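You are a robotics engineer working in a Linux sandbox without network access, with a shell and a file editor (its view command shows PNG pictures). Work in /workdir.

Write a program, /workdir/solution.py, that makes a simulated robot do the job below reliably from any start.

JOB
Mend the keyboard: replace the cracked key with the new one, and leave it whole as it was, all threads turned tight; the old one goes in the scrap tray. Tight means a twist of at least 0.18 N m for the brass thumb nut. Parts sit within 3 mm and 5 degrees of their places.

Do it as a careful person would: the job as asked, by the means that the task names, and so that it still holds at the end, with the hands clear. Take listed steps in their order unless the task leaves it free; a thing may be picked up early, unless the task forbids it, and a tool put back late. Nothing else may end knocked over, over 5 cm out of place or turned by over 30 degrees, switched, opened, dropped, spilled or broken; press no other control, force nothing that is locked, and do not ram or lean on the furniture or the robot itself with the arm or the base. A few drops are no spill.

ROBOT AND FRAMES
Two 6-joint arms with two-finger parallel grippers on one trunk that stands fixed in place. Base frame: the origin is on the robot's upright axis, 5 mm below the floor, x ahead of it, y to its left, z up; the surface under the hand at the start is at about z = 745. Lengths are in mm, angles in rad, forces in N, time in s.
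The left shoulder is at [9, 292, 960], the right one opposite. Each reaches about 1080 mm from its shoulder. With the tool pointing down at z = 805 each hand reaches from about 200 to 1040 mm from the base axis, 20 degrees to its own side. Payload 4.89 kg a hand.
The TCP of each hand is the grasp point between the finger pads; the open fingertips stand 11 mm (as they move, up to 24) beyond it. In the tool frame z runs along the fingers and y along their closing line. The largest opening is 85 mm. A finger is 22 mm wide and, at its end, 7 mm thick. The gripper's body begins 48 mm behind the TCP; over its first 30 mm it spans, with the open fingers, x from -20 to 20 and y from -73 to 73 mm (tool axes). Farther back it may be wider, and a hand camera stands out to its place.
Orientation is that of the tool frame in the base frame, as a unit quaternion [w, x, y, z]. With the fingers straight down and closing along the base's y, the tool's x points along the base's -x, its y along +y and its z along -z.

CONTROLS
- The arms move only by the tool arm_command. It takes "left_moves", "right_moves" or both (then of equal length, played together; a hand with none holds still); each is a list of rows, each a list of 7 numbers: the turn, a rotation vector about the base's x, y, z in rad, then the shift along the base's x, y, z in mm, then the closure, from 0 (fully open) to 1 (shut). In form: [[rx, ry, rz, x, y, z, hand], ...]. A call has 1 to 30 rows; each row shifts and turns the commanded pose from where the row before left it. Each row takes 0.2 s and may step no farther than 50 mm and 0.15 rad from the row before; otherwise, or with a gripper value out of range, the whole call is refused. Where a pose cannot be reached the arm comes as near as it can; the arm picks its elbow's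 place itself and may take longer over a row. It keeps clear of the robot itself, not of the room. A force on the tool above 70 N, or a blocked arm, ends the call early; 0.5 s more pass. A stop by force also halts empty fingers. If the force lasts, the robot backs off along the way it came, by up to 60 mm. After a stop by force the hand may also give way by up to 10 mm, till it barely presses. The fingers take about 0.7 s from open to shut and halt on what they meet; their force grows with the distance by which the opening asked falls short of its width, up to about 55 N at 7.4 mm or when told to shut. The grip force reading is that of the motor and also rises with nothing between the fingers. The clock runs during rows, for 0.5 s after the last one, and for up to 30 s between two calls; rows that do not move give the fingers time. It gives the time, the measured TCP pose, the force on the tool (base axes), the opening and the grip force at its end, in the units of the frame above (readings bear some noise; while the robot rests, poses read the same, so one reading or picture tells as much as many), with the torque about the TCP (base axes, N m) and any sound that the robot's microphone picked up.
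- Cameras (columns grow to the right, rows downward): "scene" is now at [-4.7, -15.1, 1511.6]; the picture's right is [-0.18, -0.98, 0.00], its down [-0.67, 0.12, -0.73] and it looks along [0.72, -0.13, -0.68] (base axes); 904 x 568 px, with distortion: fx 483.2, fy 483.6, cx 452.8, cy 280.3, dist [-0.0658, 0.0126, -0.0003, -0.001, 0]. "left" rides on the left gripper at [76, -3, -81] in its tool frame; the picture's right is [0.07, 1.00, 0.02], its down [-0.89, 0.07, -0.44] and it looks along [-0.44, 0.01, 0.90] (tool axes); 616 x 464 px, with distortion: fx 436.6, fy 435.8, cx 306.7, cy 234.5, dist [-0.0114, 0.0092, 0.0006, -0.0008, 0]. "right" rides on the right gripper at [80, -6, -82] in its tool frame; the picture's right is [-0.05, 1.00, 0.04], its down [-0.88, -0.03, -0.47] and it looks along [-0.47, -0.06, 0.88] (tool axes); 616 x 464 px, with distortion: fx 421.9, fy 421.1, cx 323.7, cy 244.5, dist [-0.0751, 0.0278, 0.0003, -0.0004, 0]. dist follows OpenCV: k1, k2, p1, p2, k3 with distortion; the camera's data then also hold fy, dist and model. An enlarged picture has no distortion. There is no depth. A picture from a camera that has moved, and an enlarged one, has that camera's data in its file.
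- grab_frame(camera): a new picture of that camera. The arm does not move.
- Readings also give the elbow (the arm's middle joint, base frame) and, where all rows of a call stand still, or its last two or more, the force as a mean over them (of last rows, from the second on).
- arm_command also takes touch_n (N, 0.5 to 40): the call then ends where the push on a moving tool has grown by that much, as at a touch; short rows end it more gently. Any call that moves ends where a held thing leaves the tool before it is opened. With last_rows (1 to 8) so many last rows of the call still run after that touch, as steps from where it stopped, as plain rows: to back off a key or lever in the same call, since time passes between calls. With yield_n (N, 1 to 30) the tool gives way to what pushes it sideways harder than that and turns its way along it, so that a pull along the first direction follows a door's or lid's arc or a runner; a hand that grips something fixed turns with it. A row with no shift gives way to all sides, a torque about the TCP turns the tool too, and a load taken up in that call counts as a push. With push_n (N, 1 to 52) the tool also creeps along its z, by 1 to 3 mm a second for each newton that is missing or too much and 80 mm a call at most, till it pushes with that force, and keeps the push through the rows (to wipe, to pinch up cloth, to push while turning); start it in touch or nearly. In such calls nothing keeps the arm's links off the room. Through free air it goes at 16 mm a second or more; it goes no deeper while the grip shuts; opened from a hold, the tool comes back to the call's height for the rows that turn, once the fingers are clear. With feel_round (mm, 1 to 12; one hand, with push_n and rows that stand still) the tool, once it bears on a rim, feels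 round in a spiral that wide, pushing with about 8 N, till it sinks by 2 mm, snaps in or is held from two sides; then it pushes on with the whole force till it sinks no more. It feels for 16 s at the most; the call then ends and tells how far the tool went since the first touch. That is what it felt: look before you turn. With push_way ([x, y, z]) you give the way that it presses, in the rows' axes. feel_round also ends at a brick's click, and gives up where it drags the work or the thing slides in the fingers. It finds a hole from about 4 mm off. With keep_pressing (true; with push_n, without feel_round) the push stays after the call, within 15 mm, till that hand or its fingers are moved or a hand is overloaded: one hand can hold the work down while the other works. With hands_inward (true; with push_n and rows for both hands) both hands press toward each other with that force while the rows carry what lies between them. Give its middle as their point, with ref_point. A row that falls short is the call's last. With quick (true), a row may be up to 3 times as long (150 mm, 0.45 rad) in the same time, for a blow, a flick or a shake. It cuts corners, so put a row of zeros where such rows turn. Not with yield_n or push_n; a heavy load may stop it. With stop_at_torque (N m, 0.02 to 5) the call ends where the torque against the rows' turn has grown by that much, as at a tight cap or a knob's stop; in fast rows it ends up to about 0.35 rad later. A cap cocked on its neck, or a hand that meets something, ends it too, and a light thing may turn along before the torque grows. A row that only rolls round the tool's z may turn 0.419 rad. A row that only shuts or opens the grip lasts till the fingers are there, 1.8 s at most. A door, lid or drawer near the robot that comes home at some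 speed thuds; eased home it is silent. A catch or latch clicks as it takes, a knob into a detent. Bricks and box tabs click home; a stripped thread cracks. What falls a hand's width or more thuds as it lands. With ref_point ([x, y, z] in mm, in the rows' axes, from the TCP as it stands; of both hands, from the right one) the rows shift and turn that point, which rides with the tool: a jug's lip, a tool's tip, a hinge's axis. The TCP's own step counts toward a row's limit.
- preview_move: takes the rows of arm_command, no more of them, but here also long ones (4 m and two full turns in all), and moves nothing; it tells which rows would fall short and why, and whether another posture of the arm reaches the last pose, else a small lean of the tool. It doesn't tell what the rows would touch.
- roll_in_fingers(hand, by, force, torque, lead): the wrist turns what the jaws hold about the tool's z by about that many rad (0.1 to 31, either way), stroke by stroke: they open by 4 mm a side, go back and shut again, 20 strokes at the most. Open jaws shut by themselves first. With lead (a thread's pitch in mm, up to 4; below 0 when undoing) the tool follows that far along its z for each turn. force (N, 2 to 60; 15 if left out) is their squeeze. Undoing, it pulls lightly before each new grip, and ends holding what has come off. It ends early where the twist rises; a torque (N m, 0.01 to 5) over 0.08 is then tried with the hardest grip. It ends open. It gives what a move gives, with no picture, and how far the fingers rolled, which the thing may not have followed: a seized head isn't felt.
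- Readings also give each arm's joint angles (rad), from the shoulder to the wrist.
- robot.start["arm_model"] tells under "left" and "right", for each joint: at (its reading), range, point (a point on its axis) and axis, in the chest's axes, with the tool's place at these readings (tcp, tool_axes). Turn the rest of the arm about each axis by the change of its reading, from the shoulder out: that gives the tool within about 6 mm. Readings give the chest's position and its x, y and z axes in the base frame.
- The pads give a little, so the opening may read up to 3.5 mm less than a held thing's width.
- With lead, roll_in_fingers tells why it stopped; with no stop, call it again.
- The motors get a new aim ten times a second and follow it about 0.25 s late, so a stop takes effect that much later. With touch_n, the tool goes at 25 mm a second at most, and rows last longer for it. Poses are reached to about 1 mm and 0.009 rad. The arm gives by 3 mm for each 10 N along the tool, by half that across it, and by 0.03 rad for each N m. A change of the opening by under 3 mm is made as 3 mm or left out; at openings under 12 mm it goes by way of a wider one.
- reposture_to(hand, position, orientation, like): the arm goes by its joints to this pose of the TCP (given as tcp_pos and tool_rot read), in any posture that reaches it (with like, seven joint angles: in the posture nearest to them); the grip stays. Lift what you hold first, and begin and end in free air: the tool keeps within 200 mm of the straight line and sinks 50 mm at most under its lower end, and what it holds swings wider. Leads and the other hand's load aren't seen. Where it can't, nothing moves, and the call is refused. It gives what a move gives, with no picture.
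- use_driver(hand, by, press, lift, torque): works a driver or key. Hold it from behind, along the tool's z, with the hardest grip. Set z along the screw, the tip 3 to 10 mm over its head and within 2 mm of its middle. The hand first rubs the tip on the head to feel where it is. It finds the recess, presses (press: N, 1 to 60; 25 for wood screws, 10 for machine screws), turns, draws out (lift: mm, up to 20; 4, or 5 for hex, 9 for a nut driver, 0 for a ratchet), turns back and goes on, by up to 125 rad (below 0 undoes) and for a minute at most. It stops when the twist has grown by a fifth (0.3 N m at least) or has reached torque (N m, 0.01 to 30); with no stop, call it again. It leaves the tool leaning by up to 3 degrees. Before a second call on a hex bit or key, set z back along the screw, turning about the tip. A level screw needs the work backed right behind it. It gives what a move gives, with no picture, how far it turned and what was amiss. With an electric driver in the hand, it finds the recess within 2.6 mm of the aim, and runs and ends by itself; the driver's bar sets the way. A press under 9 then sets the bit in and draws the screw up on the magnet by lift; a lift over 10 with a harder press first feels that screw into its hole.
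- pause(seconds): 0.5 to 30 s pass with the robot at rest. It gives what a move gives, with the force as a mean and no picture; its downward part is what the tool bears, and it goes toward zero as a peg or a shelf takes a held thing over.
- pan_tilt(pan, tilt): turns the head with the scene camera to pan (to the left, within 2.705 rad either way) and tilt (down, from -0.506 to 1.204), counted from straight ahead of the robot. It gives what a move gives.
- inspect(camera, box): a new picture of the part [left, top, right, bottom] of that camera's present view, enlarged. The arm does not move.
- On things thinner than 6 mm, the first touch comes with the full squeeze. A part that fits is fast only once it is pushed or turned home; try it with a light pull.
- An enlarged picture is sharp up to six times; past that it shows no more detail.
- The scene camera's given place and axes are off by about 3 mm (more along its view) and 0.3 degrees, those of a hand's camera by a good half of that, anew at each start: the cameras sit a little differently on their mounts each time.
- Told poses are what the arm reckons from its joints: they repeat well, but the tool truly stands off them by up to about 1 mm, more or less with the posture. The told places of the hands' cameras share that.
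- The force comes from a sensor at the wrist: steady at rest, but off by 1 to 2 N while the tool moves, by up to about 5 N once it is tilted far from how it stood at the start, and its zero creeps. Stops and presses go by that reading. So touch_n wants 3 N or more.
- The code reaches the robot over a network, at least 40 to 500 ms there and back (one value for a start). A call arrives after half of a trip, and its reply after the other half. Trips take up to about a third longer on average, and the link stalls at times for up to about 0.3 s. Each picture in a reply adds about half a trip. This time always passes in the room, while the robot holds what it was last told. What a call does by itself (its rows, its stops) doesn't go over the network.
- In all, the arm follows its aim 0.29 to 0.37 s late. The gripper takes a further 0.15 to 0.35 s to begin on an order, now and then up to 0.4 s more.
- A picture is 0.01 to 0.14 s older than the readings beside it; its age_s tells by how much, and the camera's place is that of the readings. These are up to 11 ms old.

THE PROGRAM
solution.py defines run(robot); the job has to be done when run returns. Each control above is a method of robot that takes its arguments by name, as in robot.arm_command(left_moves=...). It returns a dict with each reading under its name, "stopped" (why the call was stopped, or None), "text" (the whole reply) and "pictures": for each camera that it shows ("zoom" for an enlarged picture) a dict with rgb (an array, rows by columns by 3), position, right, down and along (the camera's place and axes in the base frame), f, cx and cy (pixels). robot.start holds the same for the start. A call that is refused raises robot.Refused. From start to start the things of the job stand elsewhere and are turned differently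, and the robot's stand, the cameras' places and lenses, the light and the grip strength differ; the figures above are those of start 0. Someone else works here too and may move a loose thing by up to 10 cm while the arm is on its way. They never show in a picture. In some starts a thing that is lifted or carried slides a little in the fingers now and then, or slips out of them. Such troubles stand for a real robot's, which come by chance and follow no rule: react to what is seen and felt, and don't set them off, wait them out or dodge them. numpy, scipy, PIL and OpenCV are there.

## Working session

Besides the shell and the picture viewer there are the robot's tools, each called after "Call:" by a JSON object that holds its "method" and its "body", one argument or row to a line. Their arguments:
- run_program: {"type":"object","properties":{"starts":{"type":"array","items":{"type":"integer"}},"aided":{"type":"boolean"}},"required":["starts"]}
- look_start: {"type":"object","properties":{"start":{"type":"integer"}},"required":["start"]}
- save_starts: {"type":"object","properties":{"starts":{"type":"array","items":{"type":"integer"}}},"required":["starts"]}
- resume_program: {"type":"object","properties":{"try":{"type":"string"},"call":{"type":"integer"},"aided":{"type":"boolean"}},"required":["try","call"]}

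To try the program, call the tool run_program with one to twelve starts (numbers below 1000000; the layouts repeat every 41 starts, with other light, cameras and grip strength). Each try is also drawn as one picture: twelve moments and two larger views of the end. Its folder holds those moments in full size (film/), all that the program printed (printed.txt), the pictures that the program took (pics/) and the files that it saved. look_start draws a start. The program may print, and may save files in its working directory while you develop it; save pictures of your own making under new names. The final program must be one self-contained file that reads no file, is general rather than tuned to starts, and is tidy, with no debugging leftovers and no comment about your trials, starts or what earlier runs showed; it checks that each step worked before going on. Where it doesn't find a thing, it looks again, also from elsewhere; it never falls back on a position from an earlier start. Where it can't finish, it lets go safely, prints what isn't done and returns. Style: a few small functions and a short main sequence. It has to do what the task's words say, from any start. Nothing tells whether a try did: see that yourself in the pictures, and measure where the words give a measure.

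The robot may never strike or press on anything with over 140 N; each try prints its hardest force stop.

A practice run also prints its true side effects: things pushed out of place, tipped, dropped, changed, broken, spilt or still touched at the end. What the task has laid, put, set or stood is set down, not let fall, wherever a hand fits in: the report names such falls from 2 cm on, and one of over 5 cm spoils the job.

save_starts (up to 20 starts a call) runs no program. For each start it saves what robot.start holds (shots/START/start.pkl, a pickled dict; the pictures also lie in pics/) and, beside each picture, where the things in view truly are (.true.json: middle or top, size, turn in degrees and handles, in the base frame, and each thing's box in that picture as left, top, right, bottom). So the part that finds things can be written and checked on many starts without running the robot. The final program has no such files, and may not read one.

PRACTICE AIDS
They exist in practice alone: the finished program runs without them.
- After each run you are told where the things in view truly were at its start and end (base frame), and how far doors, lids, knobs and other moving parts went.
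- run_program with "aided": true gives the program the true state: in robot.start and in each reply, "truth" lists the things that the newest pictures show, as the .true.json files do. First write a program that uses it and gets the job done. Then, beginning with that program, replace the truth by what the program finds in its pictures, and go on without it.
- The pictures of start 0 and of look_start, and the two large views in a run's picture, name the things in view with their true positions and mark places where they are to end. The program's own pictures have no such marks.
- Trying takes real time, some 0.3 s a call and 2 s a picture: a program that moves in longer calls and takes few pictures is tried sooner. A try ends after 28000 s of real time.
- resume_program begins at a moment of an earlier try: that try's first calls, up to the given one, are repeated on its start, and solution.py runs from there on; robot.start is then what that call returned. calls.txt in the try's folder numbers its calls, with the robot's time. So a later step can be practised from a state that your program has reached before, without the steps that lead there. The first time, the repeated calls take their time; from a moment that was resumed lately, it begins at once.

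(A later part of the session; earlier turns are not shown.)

```bash
cd /workdir && cat src/40_bench.py src/50_main.py
```

```text
# ---------------------------------------------------------------- the bench

class Part:
    """A loose thing: where it is, where it belongs and the ways to hold it."""

    def __init__(self, name, shape, scale, seat=np.eye(4), width=0, depth=0, aside=0, entry=0):
        self.name, self.shape = name, shape
        self.width, self.depth, self.entry, self.corners = (scale * size for size in (width, depth, entry, shape.corners))
        self.seat = shift(*(scale - 1) * place(seat)) @ seat
        self.height = -self.corners[:, 2].min()
        self.turns = [turn(z=yaw) for yaw in np.arange(0, 2 * PI, PI / 2 if shape is NUT else PI)]
        self.grips = [shift(np.copysign(min(aside, 22 - 40 * abs(pitch)), pitch + 0.01), 0, 11 * abs(pitch) - self.depth)
                      @ turn(y=pitch) @ about @ DOWN @ shift(z=-fingertip(self.width))
                      for about, pitch in product(self.turns, [0] if shape is NUT else np.linspace(-0.45, 0.45, 7))]
        self.pose, self.known, self.hold = None, False, None


class Bench:
    """The keyboard, its parts and the arms that work on them."""

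    def __init__(self, robot, arms):
        self.arms, self.scene, self.parts = arms, Camera(robot, "scene"), []
        self.find_keyboard(robot)
        near, far = sorted(arms, key=lambda arm: norm(arm.base - place(self.keyboard)))
        self.keyboard, self.scale = self.calibrate(near, 0.04)
        self.calibrate(far, 0)
        view = self.scene.look(carry(self.keyboard, KEYBOARD.corners))
        fit([view], KEYBOARD, self.keyboard, self.scale, [0] * 7 + [1, 1, 1.5] + [0.001] * 3, WIDE + FINE)
        self.scene.error = inv(camera_pose(view.picture)) @ view.eye
        log('scene error', mils(np.eye(4), self.scene.error))  #dev
        keep('cal', [view], KEYBOARD, self.keyboard, self.scale)  #dev

    def add(self, name, shape, **details):
        part = Part(name, shape, self.scale, **details)
        part.pose, part.known = self.keyboard @ part.seat, "seat" in details
        self.parts.append(part)
        return part

    def at(self, x, y, z):
        return self.keyboard @ shift(*self.scale * np.array([x, y, z]))

    def find_keyboard(self, robot):
        view = self.scene.look()
        guesses = search(view, KEYBOARD, [680, 0, 802], 400, np.arange(0.92, 1.13, 0.04), 4)
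        self.keyboard, self.scale, quality = best_fit([view], KEYBOARD, guesses, [5, 5, 0, 0, 0, 0.05, 0.05], WIDE)
        log('scene keyboard', place(self.keyboard), heading(self.keyboard), self.scale, quality)  #dev

    def calibrate(self, arm, scale_freedom):
        """Find how the hand's camera truly sits by viewing the keyboard. Returns the keyboard's pose and scale."""
        views = self.survey(arm, place(self.at(0, -70, 0)), [(-2.4, 360, 0), (-0.8, 170, 0), (0, 230, -0.45),
                                                             (0, 230, 0.45), (0.8, 360, 0), (2.4, 170, 0)])
        guesses = search(views[0], KEYBOARD, place(self.keyboard), 30, [self.scale], 2, 3)
        pose, scale, _ = best_fit(views[:1], KEYBOARD, guesses, [3, 3, 0, 0, 0, 0.02, scale_freedom])
        sight, freedom = place(pose) - place(views[0].eye), [9, 9, 9, 0, 0, 0.05, scale_freedom]
        guesses = [(shift(*k * sight) @ pose, (1 + k) * scale) for k in set(np.linspace(-1, 1, 5) * scale_freedom)]
        pose, scale, _ = best_fit(views, KEYBOARD, guesses, freedom, (4, 3, 2))
        pose, scale, quality = fit(views, KEYBOARD, pose, scale, freedom + [1] * 3 + [0.001] * 3, np.geomspace(4, 1, 10))
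        arm.camera.error = inv(camera_pose(views[0].picture)) @ views[0].eye
        log('calibrate', arm.side, len(views), place(pose), heading(pose), scale, quality, mils(np.eye(4), arm.camera.error))  #dev
        keep('cal', views, KEYBOARD, pose, scale)  #dev
        if quality < 0.35:
            raise Trouble("the keyboard was not recognised")
        return pose, scale

    # -- moving about

    def clearance(self, arm, tool, load=None):
        """How far the arm and its load stay from the leaflet stand behind the keyboard; below 0 if out of reach."""
        links = arm.links(tool)
        if links is None or tool[1, 3] * np.sign(arm.base[1]) < -280:
            return -np.inf
        points = links if load is None else np.vstack([links, carry(tool, load)])
        x, y, z = carry(inv(self.at(0, 0, TABLE_LEVEL)), points).T
        gaps = np.max([abs(x) - 340, z - 290, 100 + 0.43 * z - 0.9 * y, y - 390], axis=0)
        return np.min(gaps - 45 * (np.arange(len(points)) < len(links)))

    def hover(self, tool, load=None):
        """The tool's pose raised so that its load, or the fingers, pass over the keyboard."""
        lowest = tool[2, 3] - 42 if load is None else carry(tool, load)[:, 2].min()
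        return shift(z=max(self.at(0, 0, 32)[2, 3] - lowest, 0)) @ tool

    def travel(self, arm, goal):
        """Go to the goal, over the leaflet stand where it is in the way, with the other arm at rest."""
        for other in self.arms:
            if other is not arm and norm(place(other.tool) - place(other.rest)) > 20:
                self.travel(other, other.rest)
        load = arm.load and carry(arm.load.hold, arm.load.corners)
        line = arm.path(self.hover(arm.tool, load), goal)
        lifts = [next((z for z in range(0, 300, 20) if self.clearance(arm, shift(z=z) @ pose, load) > 0), 0) for pose in line]
        stops = [arm.tool] + [shift(z=z) @ pose for z, pose in zip(maximum_filter1d(lifts, 3), line)] + [goal]
        poses = [pose for a, b in zip(stops, stops[1:]) if not np.allclose(a, b) for pose in arm.path(a, b)[1:]]
        stopped = arm.follow([arm.tool] + poses)
        log('travel', arm.side, place(goal), 'lift', max(lifts), 'miss', mils(goal, arm.tool), stopped)  #dev
        if stopped or norm(place(arm.tool) - place(goal)) > 15:
            raise Trouble(f"the {arm.side} arm's way was blocked")

    def plan(self, part, start, goals):
        """The easiest arm, grip and goal for taking the part from the start to one of the goals, if there is any."""
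        ways = [(self.effort(arm, part, grip, start) + self.effort(arm, part, grip, goal)
                 + 3 * abs(arm.roll(start @ grip) - arm.roll(goal @ grip)), arm, grip, goal)
                for arm, grip in product(self.arms, part.grips) if self.effort(arm, part, grip, start) < np.inf
                for goal in goals]
        cost, *way = min(ways, key=lambda way: way[0], default=[np.inf])
        return way if cost < np.inf else None

    def effort(self, arm, part, grip, pose):
        tool, load = pose @ grip, carry(inv(grip), part.corners)
        room = min(self.clearance(arm, tool), self.clearance(arm, shift(z=25) @ self.hover(tool, load)))
        return np.inf if room < 0 else (max(20 - room, 0) + 50 * norm(lean_and_yaw(tool)[0])
                                        + 0.02 * norm(place(tool) - arm.base) + abs(arm.roll(tool)))

    # -- looking

    def survey(self, arm, point, stations):
        """Views of the point from the stations (roll of the wrist, distance, sideways lean) that the arm reaches."""
        views, bearing = [], arm.bearing(tool_at(point, 0))
        for roll, distance, sideways in stations:
            tools = [tool_at(point, bearing + roll, carry(turn(z=bearing), [sideways, -outward, 0]))
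                     @ shift(0.35 * distance - 78, 0, 81 - 0.94 * distance) for outward in np.arange(0, 0.8, 0.1)]
            tool = next((tool for tool in tools if self.clearance(arm, tool) > 0), None)
            if tool is not None:
                self.travel(arm, tool)
                arm.open(85)
                views.append(arm.camera.look())
        if not views:
            raise Trouble("a place to look at is out of reach")
        return views

    def nearest_arm(self, point):
        return min(self.arms, key=lambda arm: norm(arm.base - point))

    def is_vacant(self, part, pose, margin):
        """Whether the part would lie that far from the keyboard and from the other known parts."""
        spine = carry(pose, np.outer(np.linspace(-1, 1, 15), [part.corners[:, 0].max(), 0, 0]))
        others = [(other.pose, other.corners) for other in self.parts if other is not part and other.known]
        for frame, corners in others + [(self.keyboard, self.scale * BODY.corners)]:
            points = carry(inv(frame), spine)
            if np.maximum(corners.min(0) - points, points - corners.max(0))[:, :2].max(1).min() < margin:
                return False
        return True

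    def overviews(self, part):
        """Views, each with a middle and a radius, in which to look for the part."""
        for arm in self.arms:
            self.travel(arm, arm.rest)
        for point in place(part.pose), place(self.at(280, -50, 0)), place(self.at(-280, -50, 0)):
            yield self.scene.look(point + 330 * np.array([[1, 0, 0], [0, 1, 0], [-1, 0, -0.2], [0, -1, 0]])), point
        for point in place(part.pose), place(self.at(280, -50, 0)), place(self.at(-280, -50, 0)):
            for view in self.survey(self.nearest_arm(point), point, [(-1.6, 400, 0), (1.6, 400, 0)]):
                yield view, point

    def locate(self, part):
        """Find the part on the table, unless its place is known."""
        if part.known:
            return
        level = self.at(0, 0, TABLE_LEVEL)[2, 3] + part.height + 3
        for view, point in self.overviews(part):
            guesses = [guess for guess in search(view, part.shape, [*point[:2], level], 220, [self.scale], 2.5, 40)
                       if self.is_vacant(part, guess[0], -5)][:6]
            pose, _, quality = best_fit([view], part.shape, guesses, [5, 5, 2, 0, 0, 0.05], WIDE)
            log('spotted', part.name, place(pose), heading(pose), quality)  #dev
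            keep('spot', [view], part.shape, pose, self.scale)  #dev
            if quality > 0.4:
                views = self.survey(self.nearest_arm(place(pose)), place(pose),
                                    [(roll, 200 + 0.7 * part.corners.max(), 0) for roll in (-1.6, 1.6)])
                pose, _, quality = fit(views, part.shape, pose, self.scale, [8, 8, 8, 0.1, 0.05, 0.05], WIDE + FINE)
                log('located', part.name, place(pose), heading(pose), quality, error(part, pose))  #dev
                keep('loc', views, part.shape, pose, self.scale)  #dev
                if quality > 0.4:
                    turned = [pose] if part.shape is KEY else [pose @ about for about in part.turns]
                    part.pose, part.known = max(turned, key=lambda one: one[:3, 0] @ part.pose[:3, 0]), True
                    return
        raise Trouble(f"the {part.name} was not found")

    def look(self, arm, part):
        """Views of the part by the hand's camera and by the scene camera, both tied to the keyboard."""
        hand, scene = arm.camera.look(), self.scene.look(carry(part.pose, part.corners), arm)
        self.seen, _, q1 = fit([hand], BODY, self.keyboard, self.scale, [1, 1, 0.5, 0, 0, 0.003], FINE[1:])
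        _, _, q2 = fit([scene], BODY, self.seen, self.scale, [0] * 7 + [1.5, 1.5], FINE[1:])
        log('look %.2f %.2f' % (q1, q2), mils(np.eye(4), inv(self.keyboard @ part.seat) @ self.seen @ part.seat), place(inv(camera_pose(scene.picture) @ self.scene.error) @ scene.eye))  #dev
        keep('seat', [hand, scene], BODY, self.seen, self.scale, self.keyboard)  #dev
        return [hand, scene]

    def confirm(self, views, part, freedom, sags=(0,)):
        """Correct the part's pose by the views; it counts as lost if it isn't there."""
        pose, _, quality = best_fit(views, part.shape, [(shift(z=-sag) @ part.pose, self.scale) for sag in sags], freedom)
        log('confirm', part.name, round(quality, 2), 'moved', mils(np.eye(4), inv(part.pose) @ pose), error(part, pose))  #dev
        keep('conf', views, part.shape, pose, self.scale, part.pose)  #dev
        if quality < 0.25:
            part.known = False
            raise Trouble(f"the {part.name} is not where it was")
        part.pose = pose

    def parking(self, part):
        """Free places on the table beside the keyboard."""
        level = TABLE_LEVEL + part.height / self.scale
        side = -165 - part.corners[:, 0].max()
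        spots = [self.at(side - x, y, level) for x, y in product((10, 80), range(-235, 50, 65))]
        return [spot @ about for spot in spots if self.is_vacant(part, spot, 42) for about in part.turns]

    # -- handling

    def is_home(self, part):
        return norm(place(inv(self.keyboard @ part.seat) @ part.pose)[:2]) < 5

    def opening(self, part):
        """How wide to open for the part: a key's neighbours leave the fingers little room."""
        return part.width + (max(15.3 * self.scale - 12, 3.2) if part.shape is KEY and self.is_home(part) else 12)

    def take(self, arm, part, grip):
        self.travel(arm, self.hover(part.pose @ grip))
        arm.open(self.opening(part))
        self.confirm(self.look(arm, part), part, [3, 3, 0.7, 0, 0, 0.02])
        tool = part.pose @ turn(x=-np.arcsin(part.pose[2, 1])) @ grip
        arm.settle(self.hover(tool))
        if arm.lower(tool, gently=8, force=5) > part.depth - 4:
            raise Trouble(f"the fingers met something over the {part.name}")
        part.hold = inv(shift(z=arm.tool[2, 3] - tool[2, 3]) @ grip)
        if part.shape is NUT and self.is_home(part):
            if "come off" not in arm.twist(-1, torque=0.6):
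                raise Trouble(f"the {part.name} did not come off")
        arm.open(0)
        log('grip', part.name, arm.width, part.width)  #dev
        if abs(arm.width - part.width) > 4:
            raise Trouble(f"the fingers missed the {part.name}")
        arm.load = part
        if arm.move(self.hover(arm.tool, carry(part.hold, part.corners)), stride=5, touch_n=25):
            raise Trouble(f"the {part.name} is stuck")

    def carry_over(self, arm, goal):
        """Bring the load over the goal and see how it lies in the fingers now."""
        part = arm.load
        self.travel(arm, self.hover(goal @ inv(part.hold), carry(part.hold, part.corners)))
        part.pose = arm.tool @ part.hold
        self.confirm(self.look(arm, part), part, [2, 0.7, 3, 0.003, 0.05, 0.005], np.arange(0, part.depth, 4))
        part.hold = inv(arm.tool) @ part.pose

    def release(self, arm):
        """Let go, draw back, and see where the part has come to lie."""
        part, arm.load = arm.load, None
        arm.open(self.opening(part))
        arm.move(self.hover(arm.tool), stride=12)
        self.confirm(self.look(arm, part), part, [3, 3, 2, 0.02, 0.02, 0.02])

    def set_down(self, arm, goal):
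        part = arm.load
        tool = goal @ inv(part.hold)
        arm.settle(self.hover(tool, carry(part.hold, part.corners)))
        if arm.lower(shift(z=-10) @ tool, gently=20) > 21:
            raise Trouble(f"something is in the way of the {part.name}")
        part.pose = goal
        self.release(arm)

    def lay(self, arm, goal):
        self.carry_over(arm, goal)
        self.set_down(arm, goal)

    def insert(self, arm, goal):
        """Bring the held part down over its pins, stud or slots."""
        part = arm.load
        slack = 8 if part.shape is NUT else 7
        for _ in range(3):
            self.carry_over(arm, goal)
            tool = self.seen @ inv(self.keyboard) @ goal @ inv(part.hold)
            arm.settle(self.hover(tool, carry(part.hold, part.corners)))
            log('aligned', mils(tool, arm.tool), error(part, arm.tool @ part.hold, True))  #dev
            for radius in 0, 1.5, 2, 2.5:
                if radius and part.shape is NUT:
                    arm.send(np.zeros((5, 6)), push_n=5, feel_round=3)
                elif radius:
                    arm.wiggle(radius)
                if arm.lower(shift(z=tool[2, 3] - 4 - arm.tool[2, 3]) @ arm.tool, part.entry + 8, 6 if radius else 4) < 4 + slack:
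                    part.pose = goal
                    return
        raise Trouble(f"the {part.name} does not go into its place")

    def mount(self, arm, goal):
        part = arm.load
        self.insert(arm, goal)
        if part.shape is NUT and "rose" not in arm.twist(1, torque=0.3):
            arm.load = None
            raise Trouble(f"the {part.name} did not get tight")
        self.release(arm)
        seat = self.seen @ part.seat
        log('mounted', part.name, mils(np.eye(4), inv(seat) @ part.pose))  #dev
        if norm(place(part.pose) - place(seat)) > 2.5:
            raise Trouble(f"the {part.name} does not sit in its place")

    def let_go(self):
        """Lay down what the hands hold and lift them clear."""
        for arm in self.arms:
            if arm.load:
                part = arm.load
                self.lay(arm, min(self.stopovers(part), key=lambda spot: self.effort(arm, part, inv(part.hold), spot)))
            elif self.hover(arm.tool)[2, 3] > arm.tool[2, 3] + 5:
                arm.open(arm.width + 8)
                arm.move(self.hover(arm.tool), stride=12)

    def stopovers(self, part):
        """Places to lay the part down on its way; a key can also lie across the keyboard's cheeks."""
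        across = [self.at(x, 45, 24) @ about for x, about in product((-35, 35), part.turns)]
        return self.parking(part) + across * (part.shape is KEY)

    def bring(self, part, goals, finish):
        """Take the part to one of the goals, by way of a stopover if no one grip serves for both ends."""
        self.locate(part)
        if not self.plan(part, part.pose, goals):
            stops = [stop for stop in self.stopovers(part) if self.plan(part, stop, goals)]
            if not self.plan(part, part.pose, stops):
                raise Trouble(f"the {part.name} or its place is out of reach")
            self.bring(part, stops, self.lay)
        arm, grip, goal = self.plan(part, part.pose, goals)
        log('== bring', part.name, arm.side, 'lean', lean_and_yaw(goal @ grip)[0], 'to', place(inv(self.keyboard) @ goal))  #dev
        self.take(arm, part, grip)
        finish(arm, goal)

    # -- the steps of the job

    def take_off(self, part):
        self.bring(part, self.parking(part), self.lay)

    def put_on(self, part):
        turns = part.turns if part.shape is NUT else [np.eye(4)]
        self.bring(part, [self.keyboard @ part.seat @ about for about in turns], self.mount)

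    def scrap(self, part, tray):
        def lay_in_tray(arm, goal):
            inside = inv(tray.pose) @ goal
            self.carry_over(arm, goal)
            self.confirm(self.look(arm, tray), tray, [3, 3, 0.5, 0, 0, 0.02])
            self.set_down(arm, tray.pose @ inside)

        self.locate(tray)
        self.bring(part, [tray.pose @ about @ shift(10 * self.scale, y, 8 * self.scale)
                          for about, y in product(part.turns, (-8, 8))], lay_in_tray)


def persist(bench, step, *parts):
    """Do a step, beginning it anew after a mishap."""
    for tries_left in range(4, -1, -1):
        try:
            bench.let_go()
            return step(*parts)
        except Trouble as trouble:
            log('!! TROUBLE', trouble)  #dev
            if not tries_left:
                raise


def run(robot):
    spy(robot)  #dev
    arms = [Arm(robot, side) for side in ("left", "right")]
    for arm in arms:
        arm.move(shift(z=arm.rest[2, 3] - arm.tool[2, 3]) @ arm.tool)
        arm.move(arm.rest)
    bench = Bench(robot, arms)
    board = bench.add("name board", BOARD, seat=BOARD_SEAT, width=8, depth=26, entry=22)
    nuts = [bench.add("thumb nut", NUT, seat=seat, width=24, depth=12, entry=14) for seat in NUT_SEATS]
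    rail = bench.add("stop rail", RAIL, seat=RAIL_SEAT, width=24, depth=11, entry=26)
    old = bench.add("cracked key", KEY, seat=KEY_SEAT, width=12.8, depth=11, aside=14.5)
    new = bench.add("new key", KEY, seat=KEY_SEAT, width=12.8, depth=13, entry=26)
    tray = bench.add("scrap tray", TRAY)
    new.known = False
    new.pose = tray.pose = bench.at(280, -50, 0)
    try:
        for part in board, *nuts, rail:
            persist(bench, bench.take_off, part)
        persist(bench, bench.scrap, old, tray)
        for part in new, rail, *nuts, board:
            persist(bench, bench.put_on, part)
    except Trouble as trouble:
        print("Not done:", trouble)
    for arm in arms:
        bench.travel(arm, arm.rest)
    final()  #dev
```

```bash
cd /workdir && cat build.sh dev/spy.py dev/lib.py dev/ed.py dev/L.sh dev/show.py
```

```text
#!/bin/bash
cd /workdir
if [ "$1" = final ]; then cat src/*.py | grep -v '#dev$' > solution.py; else cat src/*.py dev/spy.py $1 > solution.py; fi
python3 -c "import solution" && wc -l solution.py
# ---- development only
import pickle as _pk, time as _tm
np.set_printoptions(suppress=True, precision=1, linewidth=200)
_S = dict(t=0, truth={}, first={}, n=0, robot=None, seen={})
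def log(*a):
    if _S['robot'] is None: return
    with open('log.txt', 'a') as f:
        f.write('%4d %5.0f ' % (_S.get('calls', 0), _S['t']) + ' '.join('%.3f' % x if isinstance(x, float) else str(x) for x in a) + '\n')
def mils(a, b):
    return step_between(a, b) * [1e3, 1e3, 1e3, 1, 1, 1]
def _note(d):
    _S['t'] = d.get('time', _S['t'])
    if d.get('truth') and d.get('pictures'):
        _S['truth'] = d['truth']
        for t in d['truth']: _S['first'].setdefault(t['name'], t)
    for k in d:
        if 'sound' in k and d[k]: log('   SOUND', d[k])
    if d.get('stopped') and 'as much as was asked' not in d['stopped'] and 'roll' not in str(d.keys()): log('   STOP', d['stopped'][:150])
def spy(robot):
    _S['robot'] = robot
    _note(robot.start)
    if 'left_tcp_pos' not in robot.start: robot.start.update({k: v for k, v in robot.pause(seconds=0.5).items() if k != 'pictures'})
    for c in ('scene', 'left', 'right'):
        if c not in robot.start['pictures']: robot.start['pictures'][c] = robot.grab_frame(camera=c)['pictures'][c]
    for name in ('arm_command', 'inspect', 'roll_in_fingers', 'grab_frame', 'pan_tilt', 'pause', 'preview_move', 'reposture_to'):
        def wrapped(_f=getattr(robot, name), **kw):
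            d = _f(**kw); _S['calls'] = _S.get('calls', 0) + 1; _note(d); return d
        setattr(robot, name, wrapped)
def error(part, pose, fresh=False):
    if not _S['truth'] or fresh: return ''
    c = carry(pose, part.corners.mean(0))
    ts = [t for t in _S['truth'] if part.name.split()[0] in t['name']]
    if not ts: return 'no truth'
    t = min(ts, key=lambda t: norm(c - t['centre']))
    return 'ERR %s tilt %s' % ((c - t['centre']) @ pose[:3, :3], t['tilt'])
def keep(tag, views, shape, pose, scale, prior=None):
    if _S['robot'] is None: return
    name = [k for k, v in globals().items() if v is shape and k.isupper()][0]
    _S['n'] += 1
    vs = [(dict(v.picture, rgb=cv2.imencode('.jpg', v.picture['rgb'], [1, 97])[1]), v.eye, v.tool, v.width) for v in views]
    with open('fits.pkl', 'ab') as f:
        _pk.dump((_S.get('calls', 0), tag, vs, name, pose, scale, prior, _S['truth']), f)
def final():
    log('END cpu', _tm.process_time())
import sys,glob,pickle,time,json
sys.path.insert(0,'/workdir/dev')
import vis
for f in sorted(glob.glob('/workdir/src/*.py')): exec(compile(open(f).read(),f,'exec'))
exec(open("/workdir/dev/spy.py").read())
np.set_printoptions(suppress=True,precision=2,linewidth=200)
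def tkb(s):
    o,y,sc=vis.true_frame(s); return shift(*o)@turn(z=y),sc
def load(s):
    V=pickle.load(open(sorted(glob.glob(f'/workdir/runs/*_start{s}/views.pkl'))[-1],'rb'))
    return {k:View(*v) for k,v in V.items()}
def draw(view,items,k=1,crop=None,gamma=.7):
    im=(255*(view.picture['rgb']/255.)**gamma).astype('u1')[...,::-1]
    im=cv2.resize(im,None,fx=k,fy=k,interpolation=cv2.INTER_CUBIC)
    for shape,pose,sc in items:
        i,p,a,sg=edges(view,shape,pose,sc)
        for q,s in zip(view.pixels(p),sg):
            cv2.circle(im,tuple(np.round(((q+.5)*k-.5)*16).astype(int)),16,(255,255,0) if s==0 else (0,255,0),-1,cv2.LINE_AA,4)
    return im
def grid(ims,cols,out='/tmp/a.png',size=None):
    if size: ims=[cv2.resize(i,size,interpolation=cv2.INTER_AREA) for i in ims]
    ims=ims+[0*ims[0]]*(-len(ims)%cols)
    cv2.imwrite(out,np.vstack([np.hstack(ims[i:i+cols]) for i in range(0,len(ims),cols)]))
def edge_report(shape,cases,minn=20,skip=lambda k:False):
    """per edge: outward offset and z offset"""
    lab=[]
    j=0
    for k,(o,z0,z1,t) in enumerate(shape.prisms):
        for e in range(len(o)):
            for zz in (z0,z1):
                d=unit(o[(e+1)%len(o)]-o[e])
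                while j<len(shape.points) and shape.points[j,2]==zz and np.allclose(shape.tangents[j,:2],d):
                    lab.append((k,e if len(o)==4 else -1,zz)); j+=1
    A={}
    for v,pose,sc in cases:
        idx,px,n,g,w=match(v,shape,pose,sc,2.0)
        P=shape.points[idx];out=np.cross(shape.tangents[idx],UP)
        f=lambda Q:((v.pixels(carry(pose,sc*Q))-px)*n).sum(1)
        r=f(P);J=np.c_[f(P+out)-r,f(P+UP)-r,f(P+[1,0,0])-r,f(P+[0,1,0])-r]
        for i,a,b,c in zip(idx,J,r,w): A.setdefault(lab[i],[]).append([*a,b,c])
    res={}
    for k in sorted(A):
        M=np.array(A[k])
        if len(M)<minn or skip(k): continue
        J=M[:,:4] if k[1]<0 else M[:,:2]; x=np.zeros(J.shape[1])
        for wd in (3,2,1,1,.6,.6,.6):
            w=M[:,5]/(1+((M[:,4]+J@x)/wd)**2)**2; x=-np.linalg.solve((J.T*w)@J+.1*np.eye(len(x)),(J.T*w)@M[:,4])
        o=shape.prisms[k[0]][0]
        if k[1]<0: c=o.mean(0); s=f'r{norm(o[0]-c)+x[0]:.2f} c({c[0]+x[2]:.2f},{c[1]+x[3]:.2f})'
        else: s=['y0','x1','y1','x0'][k[1]]+'=%.1f'%[o[0,1]-x[0],o[1,0]+x[0],o[2,1]+x[0],o[0,0]-x[0]][k[1]]
        res.setdefault(k[0],[]).append(f'{s} z{k[2]+x[1]:.1f} q{w.mean():.1f}')
    for k in res: print(k,' | '.join(res[k]))
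def undist(p):
    K=np.array([[p['f'],0,p['cx']],[0,p['fy'],p['cy']],[0,0,1]]);K2=K.copy();K2[1,1]=K[0,0]
    return dict(p,rgb=cv2.undistort(p['rgb'],K,np.array(p['dist']),None,K2))
def start(s): return pickle.load(open(f'/workdir/shots/{s%41}/start.pkl','rb'))
def fits(run):
    out=[]
    with open(glob.glob(f'/workdir/runs/{run}*/fits.pkl')[0] if not run[-1].isdigit() or '_' not in run else f'/workdir/runs/{run}/fits.pkl','rb') as f:
        while True:
            try: c,tag,vs,name,pose,sc,prior,tr=pickle.load(f)
            except EOFError: break
            out.append(dict(call=c,tag=tag,raw=vs,name=name,shape=globals()[name],pose=pose,sc=sc,prior=prior,truth=tr))
    return out
def views(f): return [View(dict(p,rgb=cv2.imdecode(p['rgb'],1)),e,t,w) for p,e,t,w in f['raw']]
def orth(v,P,S,z,ra,rb,res=.1,grid=10):
    pic=dict(v.picture,position=place(v.eye),right=v.eye[:3,0],down=v.eye[:3,1],along=v.eye[:3,2])
    return vis.ortho(pic,carry(P,S*np.array([0,0,z])),S*P[:3,0],S*P[:3,1],ra,rb,res=res,grid=grid)
def sub(name,*pairs):
    import glob
    p=glob.glob(f'/workdir/src/{name}*')[0]; s=open(p).read()
    for a,b in zip(pairs[::2],pairs[1::2]):
        if isinstance(a,tuple):
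            i=s.index(a[0]); j=s.index(a[1],i+1) if a[1] else len(s); s=s[:i]+b+s[j:]
        else:
            assert s.count(a)==1,(s.count(a),a); s=s.replace(a,b)
    open(p,'w').write(s)
#!/bin/bash
# L.sh run pattern
for d in /workdir/runs/$1*; do echo "## $(basename $d)"; grep -E "$2" $d/log.txt | sed 's/\[ */[/g; s/  */ /g; s/\. / /g; s/\.\]/]/g' | cut -c1-${3:-150}; done
exec(open('/workdir/dev/lib.py').read())
run=sys.argv[1]; sel=sys.argv[2:]; ims=[]
for f in fits(run):
    if str(f['call']) in sel or f['tag'] in sel or f['name'] in sel:
        for v in views(f):
            im=draw(v,[] if 'plain' in sel else [(f['shape'],f['pose'],f['sc'])]); cv2.putText(im,f"{f['call']} {f['tag']} {f['name']}",(5,20),0,.7,(0,255,255),2); ims.append(im)
n=len(ims); cols=min(n,3) if n<=6 else 4 if n<=16 else 5
grid(ims,cols,size=(616,462) if n<=6 else (464,348) if n<=16 else (380,285))
```

View /workdir/start0/pics/000_scene.png

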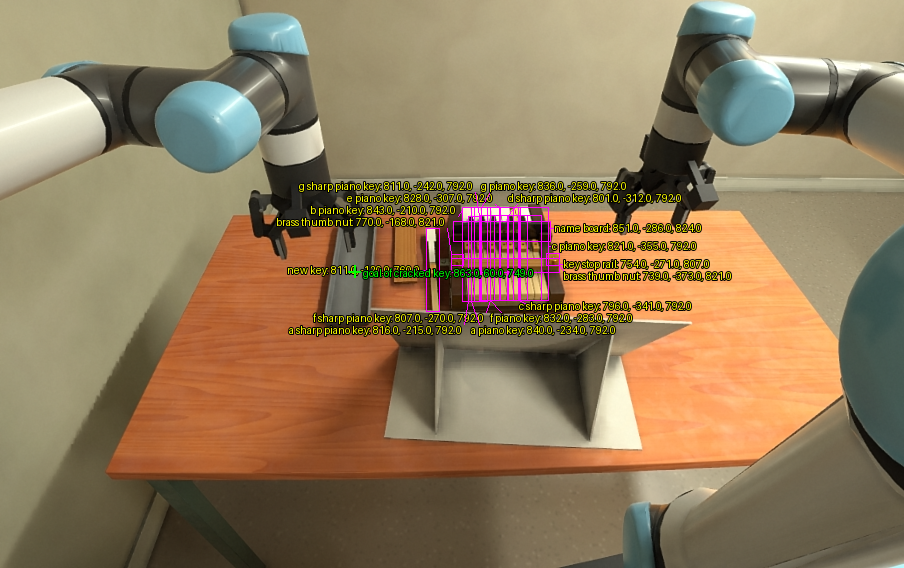

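```bash
cd /workdir && ls runs/014_start5 runs/014_start5/film | head -40; cat runs/014_start5/printed.txt | head; dev/L.sh 014_start5 'bring|TROUBLE|confirm|lower|roll|mounted|calib|STOP|SOUND|spotted|located' 170
```

```text
runs/014_start5:
calls.txt
film
film.png
fits.pkl
log.txt
pics
printed.txt
solution.py

runs/014_start5/film:
00_0s.png
01_25s.png
02_59s.png
03_84s.png
04_106s.png
05_256s.png
06_404s.png
07_575s.png
08_679s.png
09_797s.png
10_1080s.png
11_1248s.png
## 014_start5
 17 35 calibrate left 6 [652.7 97.5 800 ] -1.353 1.025 0.659 [0.5 -0.3 0.1 1.9 -0.1 -1 ]
 30 66 calibrate right 6 [652.7 98.6 798.8] -1.347 1.025 0.539 [-1.4 1.7 -0.1 1 0.6 1.4]
 31 66 == bring name board left lean [-0 -0 0] to [-291.1 -174.2 -15.2]
 36 84 confirm name board 0.660 moved [0 0 -1.7 0.8 0.1 -1.7] ERR [1 0.2 -0.7] tilt 0
 39 91 lower -0.300 [-0.3 -0.3 0.2] 20.100
 44 98 confirm name board 0.840 moved [4.3 4 2.6 -0.6 0.2 -4.4] ERR [0 0.8 0.8] tilt 0
 46 106 lower 9.800 [0.1 0.2 0.2] 8.000
 50 111 confirm name board 0.860 moved [9.8 0.7 1 0.1 0.5 -1 ] ERR [-0.1 0.4 -0.2] tilt 0
 50 111 == bring thumb nut left lean [0 -0 0] to [-263.3 -107.6 -46.9]
 54 118 confirm thumb nut 0.730 moved [0 0 -0 -0.5 0.4 0.5] ERR [0.3 -0.2 0.8] tilt 0
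 56 123 lower 0.800 [0.5 -0.3 0.7] 36.900
 57 193 roll None [630.7, 197.9, 835.6] 37.600 {'fingers rolled': -14.835}
 58 256 roll None [630.8, 197.7, 839.1] 37.600 {'fingers rolled': -12.566}
 59 302 roll it has come off its thread and is still held [631.4, 197.6, 845.5] 24.700 {'fingers rolled': -9.425}
 64 309 confirm thumb nut 0.730 moved [0 -7.3 0 0.3 -0 -2.5] ERR [0.4 -0.6 1.3] tilt 1
 68 320 lower 10.400 [0.5 0.5 0 ] 24.700
 72 324 confirm thumb nut 0.840 moved [13.9 5.4 0.1 -0.5 1.7 -0.4] ERR [-0.2 0.4 0.5] tilt 0
 72 324 == bring thumb nut left lean [0 -0 0] to [-191.6 -107.6 -46.9]
 75 329 confirm thumb nut 0.740 moved [0 0 0 -0 1 0.6] ERR [-0.2 -0.2 0.9] tilt 0
 78 336 lower 0.400 [0.1 0.5 0.6] 36.900
 79 404 roll None [675.7, -2.2, 835.8] 37.600 {'fingers rolled': -14.486}
 80 468 roll None [675.4, -1.6, 838.5] 37.600 {'fingers rolled': -12.566}
 81 514 roll it has come off its thread and is still held [675.7, -1.6, 844.8] 24.700 {'fingers rolled': -9.425}
 86 521 confirm thumb nut 0.760 moved [-0.3 8.9 0 0.2 -1 -2.9] ERR [0.5 -0.5 1.8] tilt 0
 88 529 lower 11.500 [0.5 0.3 0.6] 24.700
 92 533 confirm thumb nut 0.820 moved [14.3 4.5 0 -0.3 1.5 -0.8] ERR [-0.8 0.9 0.1] tilt 0
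 92 533 == bring stop rail left lean [-0 -0 0] to [-297.4 -41 -49 ]
 95 538 confirm stop rail 0.720 moved [0 0 0.6 -0.5 0.9 -0.2] ERR [-0 0.5 0.8] tilt 0
 97 545 lower 0.200 [-0.3 -0.3 0.3] 36.900
 102 552 confirm stop rail 0.890 moved [-1.2 -6.5 -1.5 -0.3 -0.1 -2.9] ERR [0.1 0 0.1] tilt 0
 105 561 lower 9.500 [-0.4 0.7 -0.4] 24.300
 109 566 confirm stop rail 0.840 moved [-12 1.1 2.5 0.4 0.4 -0.8] ERR [0.2 -0.3 0.1] tilt 0
 112 571 spotted scrap tray [670.8 -249.2 769 ] 0.068 0.578
 116 581 located scrap tray [678.4 -250.6 764.4] 0.074 0.565 no truth
 116 581 == bring cracked key right lean [-0 -0 0] to [338.9 -38.9 -27.6]
 120 587 confirm cracked key 0.720 moved [0 0 -1.3 -0.3 0.3 -1.1] no truth
 121 592 lower 0.200 [0.2 0.5 -0.3] 16.700
 126 601 confirm cracked key 0.570 moved [-0.2 39.5 2.6 -2.7 0.6 0.1] no truth
 128 601 confirm scrap tray 0.430 moved [0 0 0.3 -0.2 0.9 -0.5] no truth
 130 609 lower 14.200 [0.7 -0.2 1.5] 13.300
 134 613 confirm cracked key 0.690 moved [-0.9 -1.2 -10.9 0.3 -1.1 4.7] no truth
 138 620 spotted new key [615.5 -83 770.8] 0.105 0.805
 143 633 located new key [617.5 -81.9 769.3] 0.112 0.621 ERR [0.7 0.7 0.9] tilt 0
 143 633 == bring new key left lean [0 -0 0] to [-48.1 -67.3 0 ]
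 148 644 confirm new key 0.590 moved [0 -0 -1.4 -1.5 -1.1 2.4] ERR [-0.8 -0.4 3.3] tilt 0
 152 654 lower -0.300 [-0.1 0.1 0.8] 25.100
 154 659 STOP stopped in row 15 (left hand): the held thing left the tool; the commanded pose is now the measured one
 154 659 !! TROUBLE the new key slipped out of the fingers
 159 668 spotted new key [610.9 -84.1 771 ] 0.104 0.796
 163 679 located new key [613.2 -83.1 768.2] 0.112 0.609 ERR [0.3 0.6 -0.2] tilt 0
 163 679 == bring new key left lean [0 -0 0] to [-48.1 -67.3 0 ]
 168 690 confirm new key 0.620 moved [0 -0 -2.7 -1.1 -1 2.3] ERR [-0.9 -0.4 2.1] tilt 0
 170 697 lower 0.100 [-0.2 0 -0.2] 24.700
 175 706 confirm new key 0.820 moved [0.2 18.6 -6.3 0.1 -0.4 -1.6] ERR [-1 -0.1 0.2] tilt 1
 180 718 lower 4.300 [0 0.2 0.4] 13.300
 184 722 confirm new key 0.890 moved [-1.2 14.4 -3.9 0.4 0.3 -0.2] ERR [-1.1 0.3 0.5] tilt 0
 184 722 mounted new key [-1.2 14.4 -2 0.4 0.1 0 ]
 184 722 == bring stop rail left lean [-0 -0 0] to [0 0 6.1]
 188 729 confirm stop rail 0.850 moved [-0 0 0 -0 0.1 -0.2] ERR [0.2 -0.2 -0.1] tilt 0
 192 740 lower 1.500 [0.1 0.3 0.4] 36.900
 197 749 confirm stop rail 0.840 moved [-1 -4.2 -1.7 -0 0.2 -2.6] ERR [0.5 0.6 0.8] tilt 0
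 200 756 lower 20.600 [0.1 0.3 -0.3] 24.300
 203 765 lower 4.300 [-0.2 0.7 1.2] 24.300
 207 769 confirm stop rail 0.740 moved [-6.7 -1.6 -3.3 0.2 0.1 -0.4] ERR [-0.3 -0.1 0.6] tilt 0
 207 769 mounted stop rail [-6.7 -1.6 -1 0.1 0.5 0.2]
 207 769 == bring thumb nut left lean [0 -0 0] to [-102.1 0 20.5]
 210 774 confirm thumb nut 0.840 moved [0 -0 -0 0 -0.1 -0 ] ERR [-0.1 0.3 0.4] tilt 0
 212 782 lower 0.100 [-0.4 -0.6 0.1] 36.500
 217 791 confirm thumb nut 0.810 moved [-0 17.6 0 -0.2 -1.2 1.5] ERR [-0.3 -0.8 1.7] tilt 0
 220 797 lower 12.800 [-1 -1.2 0.7] 24.700
 221 802 STOP stopped in row 7 (left hand): it sank and bears again, or is held from two sides; the commanded pose is now the measured one
 222 804 lower 12.800 [-0.8 -0.1 1.7] 24.700
 223 809 STOP stopped in row 7 (left hand): it sank and bears again, or is held from two sides; the commanded pose is now the measured one
 224 811 lower 12.800 [-1.1 -0.6 0.4] 24.700
 225 814 STOP stopped in row 7 (left hand): it sank and bears again, or is held from two sides; the commanded pose is now the measured one
 226 816 lower 12.800 [-1.3 -0.7 0.7] 24.700
 229 818 confirm thumb nut 0.800 moved [-0 13.9 0 0.5 -0.4 -1 ] ERR [0.2 -1.2 2.6] tilt 1
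 231 822 lower 11.700 [-0.3 -0.8 0.9] 24.700
 232 892 roll None [631.8, 198.0, 836.0] 37.600 {'fingers rolled': 18.675}
 233 957 roll None [630.5, 197.6, 833.5] 37.600 {'fingers rolled': 15.708}
 234 980 roll the twist at the wrist rose to the torque asked for [631.3, 198.2, 833.1] 37.600 {'fingers rolled': 0.681}
 238 984 confirm thumb nut 0.770 moved [5.6 6.4 0.5 -0.2 0.3 1.3] ERR [0.4 -0.2 1.6] tilt 0
 238 984 mounted thumb nut [5.6 6.4 2.9 0.2 0.1 1.1]
 238 984 == bring thumb nut left lean [0 -0 0] to [102.1 0 20.5]
 242 988 confirm thumb nut 0.820 moved [-0 0 -0 0 0 0.1] ERR [-0.8 0.9 0.2] tilt 0
 246 998 lower 0.400 [0 0.4 -0.5] 37.600
 251 1008 confirm thumb nut 0.770 moved [0.2 -0.2 -0 0.3 -1.3 2 ] ERR [-0.3 -0.1 1.3] tilt 1
 254 1014 lower 11.400 [-0.4 0.1 1.3] 24.700
 255 1080 roll None [675.8, -1.9, 834.9] 37.600 {'fingers rolled': 19.024}
 256 1144 roll None [675.6, -0.9, 832.8] 37.600 {'fingers rolled': 15.708}
 257 1168 roll the twist at the wrist rose to the torque asked for [675.2, -2.0, 833.0] 37.600 {'fingers rolled': 0.663}
 261 1171 confirm thumb nut 0.800 moved [1.8 -1 -0 0.2 0.4 0.8] ERR [0 -0.8 1.1] tilt 0
 261 1171 mounted thumb nut [1.8 -1 0.3 0.1 0.2 1.3]
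 261 1171 == bring name board left lean [0.1 0 -0 ] to [-0 -95.8 40 ]
 265 1177 confirm name board 0.850 moved [-0 -0 -0.3 0 0 -0 ] ERR [-0.1 0.4 -0.3] tilt 0
 268 1186 lower 0.900 [-0.1 -0.1 0.7] 20.900
 273 1196 confirm name board 0.690 moved [3 9.6 0.8 0.4 0.5 1.2] ERR [0.1 1.2 1.2] tilt 0
 276 1203 lower 10.100 [-0.2 0.4 -1.4] 8.000
 280 1207 confirm name board 0.830 moved [28.9 1.8 -0.1 0.5 0.8 -1.8] ERR [0.5 0.5 -0.9] tilt 0
 280 1207 mounted name board [28.9 1.8 -0.8 0.5 1 -2.3]
 280 1207 !! TROUBLE the name board does not sit in its place
 280 1207 == bring name board left lean [-0 -0 0] to [-0 -95.8 40 ]
 283 1209 confirm name board 0.810 moved [0 -0 -0.2 0.2 -0 -0.6] ERR [0.7 0.5 -1.4] tilt 0
 285 1215 lower 0.000 [-1.3 0.4 0.3] 20.100
 290 1221 confirm name board 0.710 moved [4.2 8.6 4.7 0.1 0.7 2.3] ERR [0.7 1.2 1 ] tilt 0
 294 1229 lower 17.800 [-0.6 0.6 -0.8] 8.000
 297 1238 lower 4.300 [1.2 0.6 0.8] 8.000
 301 1242 confirm name board 0.820 moved [22 -6 -5.7 0.5 -0.2 -1.6] ERR [0.9 0.4 -0.7] tilt 0
 301 1242 mounted name board [22 -6 -7.8 0.4 -0.1 -1.6]
```

View /workdir/runs/014_start5/film.png

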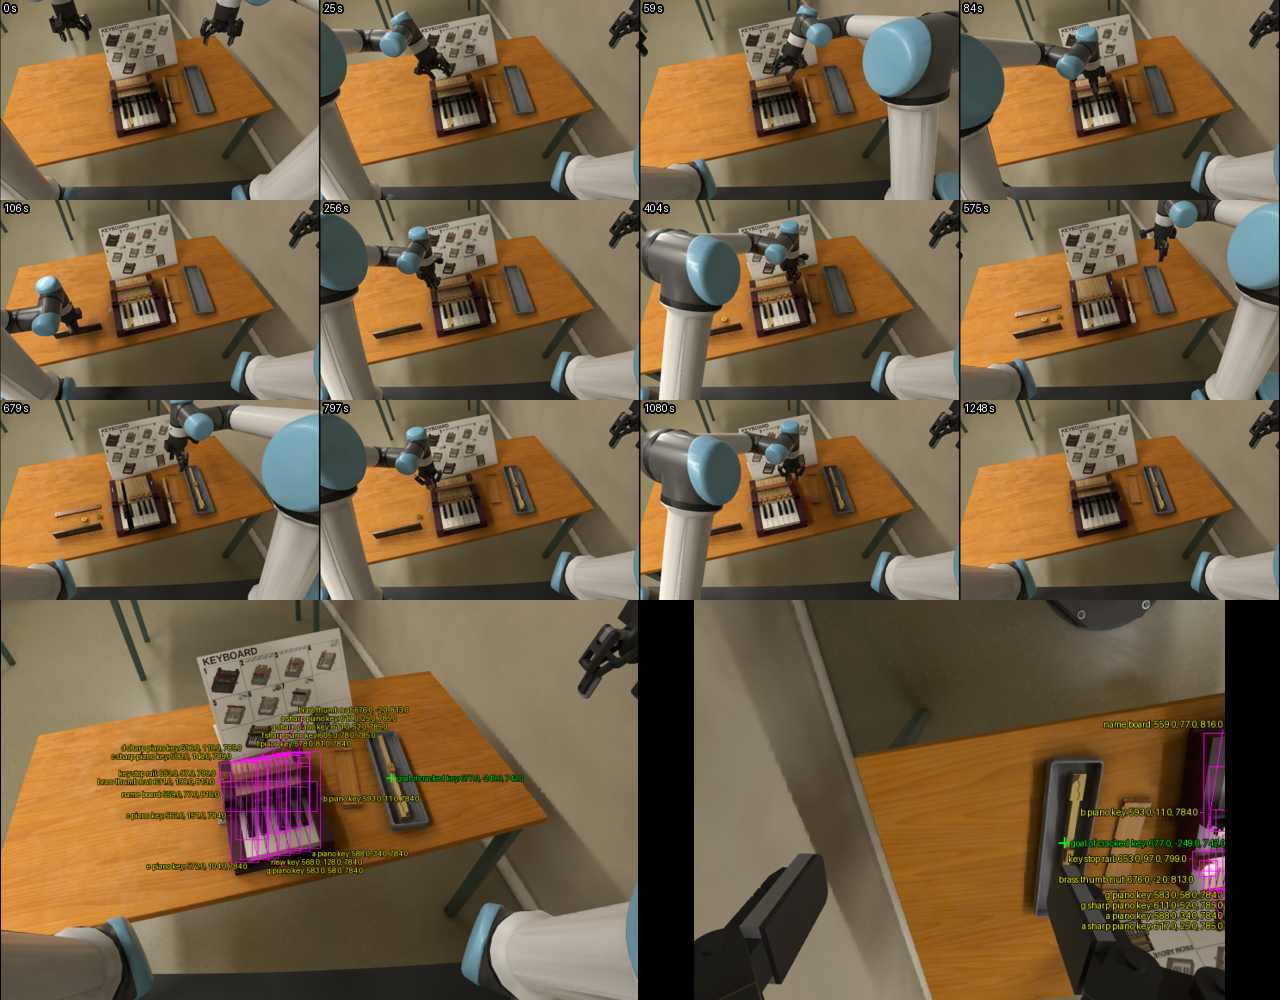

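```bash
cd /workdir && dev/L.sh 014_start16 'bring|TROUBLE|confirm|lower|roll|mounted|calib|STOP|SOUND|spotted|located' 170; dev/L.sh 014_start2 '.' 170; nproc; free -g
```

```text
## 014_start16
 17 36 calibrate right 6 [790.3 -139.4 800.8] 1.419 1.067 0.653 [-5 -0.5 0.6 0.9 2 -1.7]
 30 71 calibrate left 6 [790.3 -139.5 800 ] 1.423 1.067 0.616 [0.7 1.7 -0.1 0.7 0.4 -4.2]
 31 71 == bring name board right lean [0 -0 0] to [-307.8 26.7 -15.8]
 36 89 confirm name board 0.620 moved [0 0 -0.5 -0.1 0.4 -0.1] ERR [0.5 -0.3 0.3] tilt 0
 37 93 lower 0.900 [0.1 0.2 0.5] 21.100
 42 102 confirm name board 0.670 moved [0.1 -1.9 0.5 -0.6 0 1.6] ERR [-0.3 0.4 1.5] tilt 0
 45 111 lower 11.400 [-0.1 0.1 0.8] 8.300
 49 116 confirm name board 0.850 moved [-26.4 4.3 -1.3 0.3 0.3 0.3] ERR [-0.5 -0.8 0.4] tilt 0
 49 116 == bring thumb nut right lean [-0 -0 0] to [-274.6 -42.7 -48.8]
 53 122 confirm thumb nut 0.750 moved [0 0 0 -0.1 0.7 0.3] ERR [0.5 0.6 1 ] tilt 0
 57 131 lower 0.100 [0.2 0.2 0.4] 38.100
 58 200 roll None [773.7, -245.1, 837.6] 38.400 {'fingers rolled': -15.359}
 59 265 roll None [774.0, -244.5, 838.8] 38.400 {'fingers rolled': -12.566}
 60 328 roll it has come off its thread and is still held [773.3, -244.3, 845.9] 25.600 {'fingers rolled': -12.566}
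 65 337 confirm thumb nut 0.710 moved [-0.3 8.5 -0 -0.1 0.5 -0.5] ERR [-0.4 0.3 1.4] tilt 0
 67 345 lower 11.200 [0.1 0.7 1.5] 25.600
 71 350 confirm thumb nut 0.730 moved [-2.6 1.4 -0 0.6 -0.7 0.8] ERR [0 0.3 1.4] tilt 0
 71 350 == bring thumb nut right lean [-0 -0 0] to [-200 -42.7 -48.8]
 74 355 confirm thumb nut 0.640 moved [0 0 -0 -0.7 1 -0.3] ERR [0.1 -0.2 0.4] tilt 0
 76 361 lower 0.600 [0.2 0.3 1 ] 37.100
 77 430 roll None [805.5, -34.9, 836.2] 38.400 {'fingers rolled': -15.708}
 78 496 roll None [805.9, -35.3, 838.6] 38.400 {'fingers rolled': -12.566}
 79 562 roll None [804.6, -34.8, 841.5] 38.400 {'fingers rolled': -12.566}
 80 628 roll it has come off its thread and is still held [805.1, -35.2, 847.3] 26.400 {'fingers rolled': -7.295}
 82 632 STOP stopped in row 5 (right hand): the held thing left the tool; the commanded pose is now the measured one
 82 632 !! TROUBLE the thumb nut slipped out of the fingers
 88 643 spotted thumb nut [856.9 -7.3 755.3] 0.000 0.499
 93 656 located thumb nut [857.6 -11 764.4] -0.008 0.264 ERR [53 30.2 -60.7] tilt 0
 94 656 spotted thumb nut [972.8 -23.8 754.9] -0.350 0.591
 98 670 located thumb nut [973.7 -22.7 752.7] -0.350 0.281 ERR [153.6 64.4 -81.9] tilt 0
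 99 670 spotted thumb nut [946.5 -286 755.1] -2.822 0.580
 103 684 located thumb nut [946.5 -286.4 760.9] -2.812 0.149 ERR [-188.4 -72.9 12.2] tilt 0
 107 696 spotted thumb nut [588.8 -167.9 754.9] 2.472 0.555
 107 696 !! TROUBLE a place to look at is out of reach
 111 704 spotted thumb nut [923 5.2 755 ] -2.822 0.526
 115 715 located thumb nut [926.4 7.5 756.5] -2.822 0.367 ERR [-128.8 3.6 -71.5] tilt 0
 116 715 spotted thumb nut [982.4 -46.9 754.9] -0.350 0.541
 121 732 located thumb nut [983.5 -48.1 748.3] -0.349 0.239 ERR [173.2 45.5 -79.9] tilt 0
 122 732 spotted thumb nut [947 -285.7 754.8] -0.350 0.635
 126 746 located thumb nut [945.5 -286.3 760.3] -0.370 0.140 ERR [95.9 177 11.3] tilt 0
 130 758 spotted thumb nut [624.5 78.2 754.9] 0.000 0.723
 130 758 !! TROUBLE a place to look at is out of reach
 134 766 spotted thumb nut [923 5.1 755 ] 0.000 0.492
 138 778 located thumb nut [926.5 7.8 756.2] -0.002 0.357 ERR [121.1 38.7 -75.5] tilt 0
 139 778 spotted thumb nut [982.2 -47.8 754.8] -0.350 0.559
 144 795 located thumb nut [983.3 -47.8 749.7] -0.349 0.231 ERR [172 50.9 -77.1] tilt 0
 145 795 spotted thumb nut [946.5 -285.8 755.1] 0.000 0.634
 149 808 located thumb nut [947.1 -286.7 761.5] 0.001 0.159 ERR [155.1 130.7 6.4] tilt 0
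 153 821 spotted thumb nut [589.2 -167.5 755 ] 2.472 0.526
 153 821 !! TROUBLE a place to look at is out of reach
 157 828 spotted thumb nut [923.1 5.3 755 ] -2.822 0.501
 161 840 located thumb nut [926.5 8 756.8] -2.823 0.358 ERR [-129 4 -71.2] tilt 0
 162 840 spotted thumb nut [982 -48.1 754.9] -0.350 0.542
 167 857 located thumb nut [985.1 -47.9 750.7] -0.345 0.223 ERR [173.5 50.6 -77.3] tilt 0
 168 857 spotted thumb nut [947.2 -285.8 754.7] -0.350 0.649
 172 871 located thumb nut [948.2 -280.9 744.9] -0.355 0.134 ERR [99.2 181.4 5.8] tilt 0
 176 883 spotted thumb nut [624.3 69 755 ] -0.350 0.598
 176 883 !! TROUBLE a place to look at is out of reach
## 014_start2
 5 9 scene keyboard [587.2 100.1 802 ] -1.383 1.090 0.682
 6 19 travel left [557.4 102.1 1059.4] lift 0 miss [1.3 4.3 1.9 0.9 0 0.4] None
 8 23 travel left [519 68.6 880.8] lift 0 miss [5.6 1.1 -2.4 -0.6 0.3 0.5] None
 10 26 travel left [532.6 141 923.7] lift 0 miss [-1 -3.2 2.2 0.5 -0.4 -0.2] None
 12 28 travel left [487.2 32.5 923.7] lift 0 miss [4.1 -3.4 0.6 0.1 0.7 -0.1] None
 14 32 travel left [468.1 66.9 1059.4] lift 0 miss [-6.7 2.7 2.7 -0.2 -0.9 -0.3] None
 16 35 travel left [504.4 102.6 880.8] lift 0 miss [-0.6 2.8 1.3 -0.4 1 0 ] None
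 17 35 calibrate left 6 [580.7 99.8 808.1] -1.384 1.072 0.678 [0.5 -1.2 -0.5 1.3 -1.2 -1.3]
 18 46 travel left [430.2 469.9 1199.9] lift 0 miss [-4 -4 -6 0 -0.7 -0.7] None
 19 51 travel right [515.6 133.1 1065.5] lift 0 miss [1.3 -1.5 -2.6 1 0.5 -0.5] None
 21 54 travel right [525.2 83.1 886.9] lift 0 miss [-4 0.3 0.1 -0.6 -0.6 0.9] None
 23 57 travel right [469.5 131.3 929.8] lift 0 miss [1.3 -0.8 3.9 0.7 0.6 0.6] None
 25 60 travel right [540.4 37.5 929.8] lift 0 miss [4 3.5 -0.2 -0.1 -0.7 -0.4] None
 27 63 travel right [501 38.3 1065.5] lift 0 miss [-4.3 -1.2 4.3 -0.8 0.9 -0.2] None
 29 67 travel right [488.5 87.7 886.9] lift 0 miss [0.2 4 -2.1 -0.2 -0.7 -0.3] None
 30 67 calibrate right 6 [581.1 103.6 810.8] -1.384 1.072 0.270 [-5.6 -1.1 -0.4 0.1 -1.4 -0.2]
2
               total        used        free      shared  buff/cache   available
Mem:               3           0           3           0           0           3
Swap:              0           0           0
```

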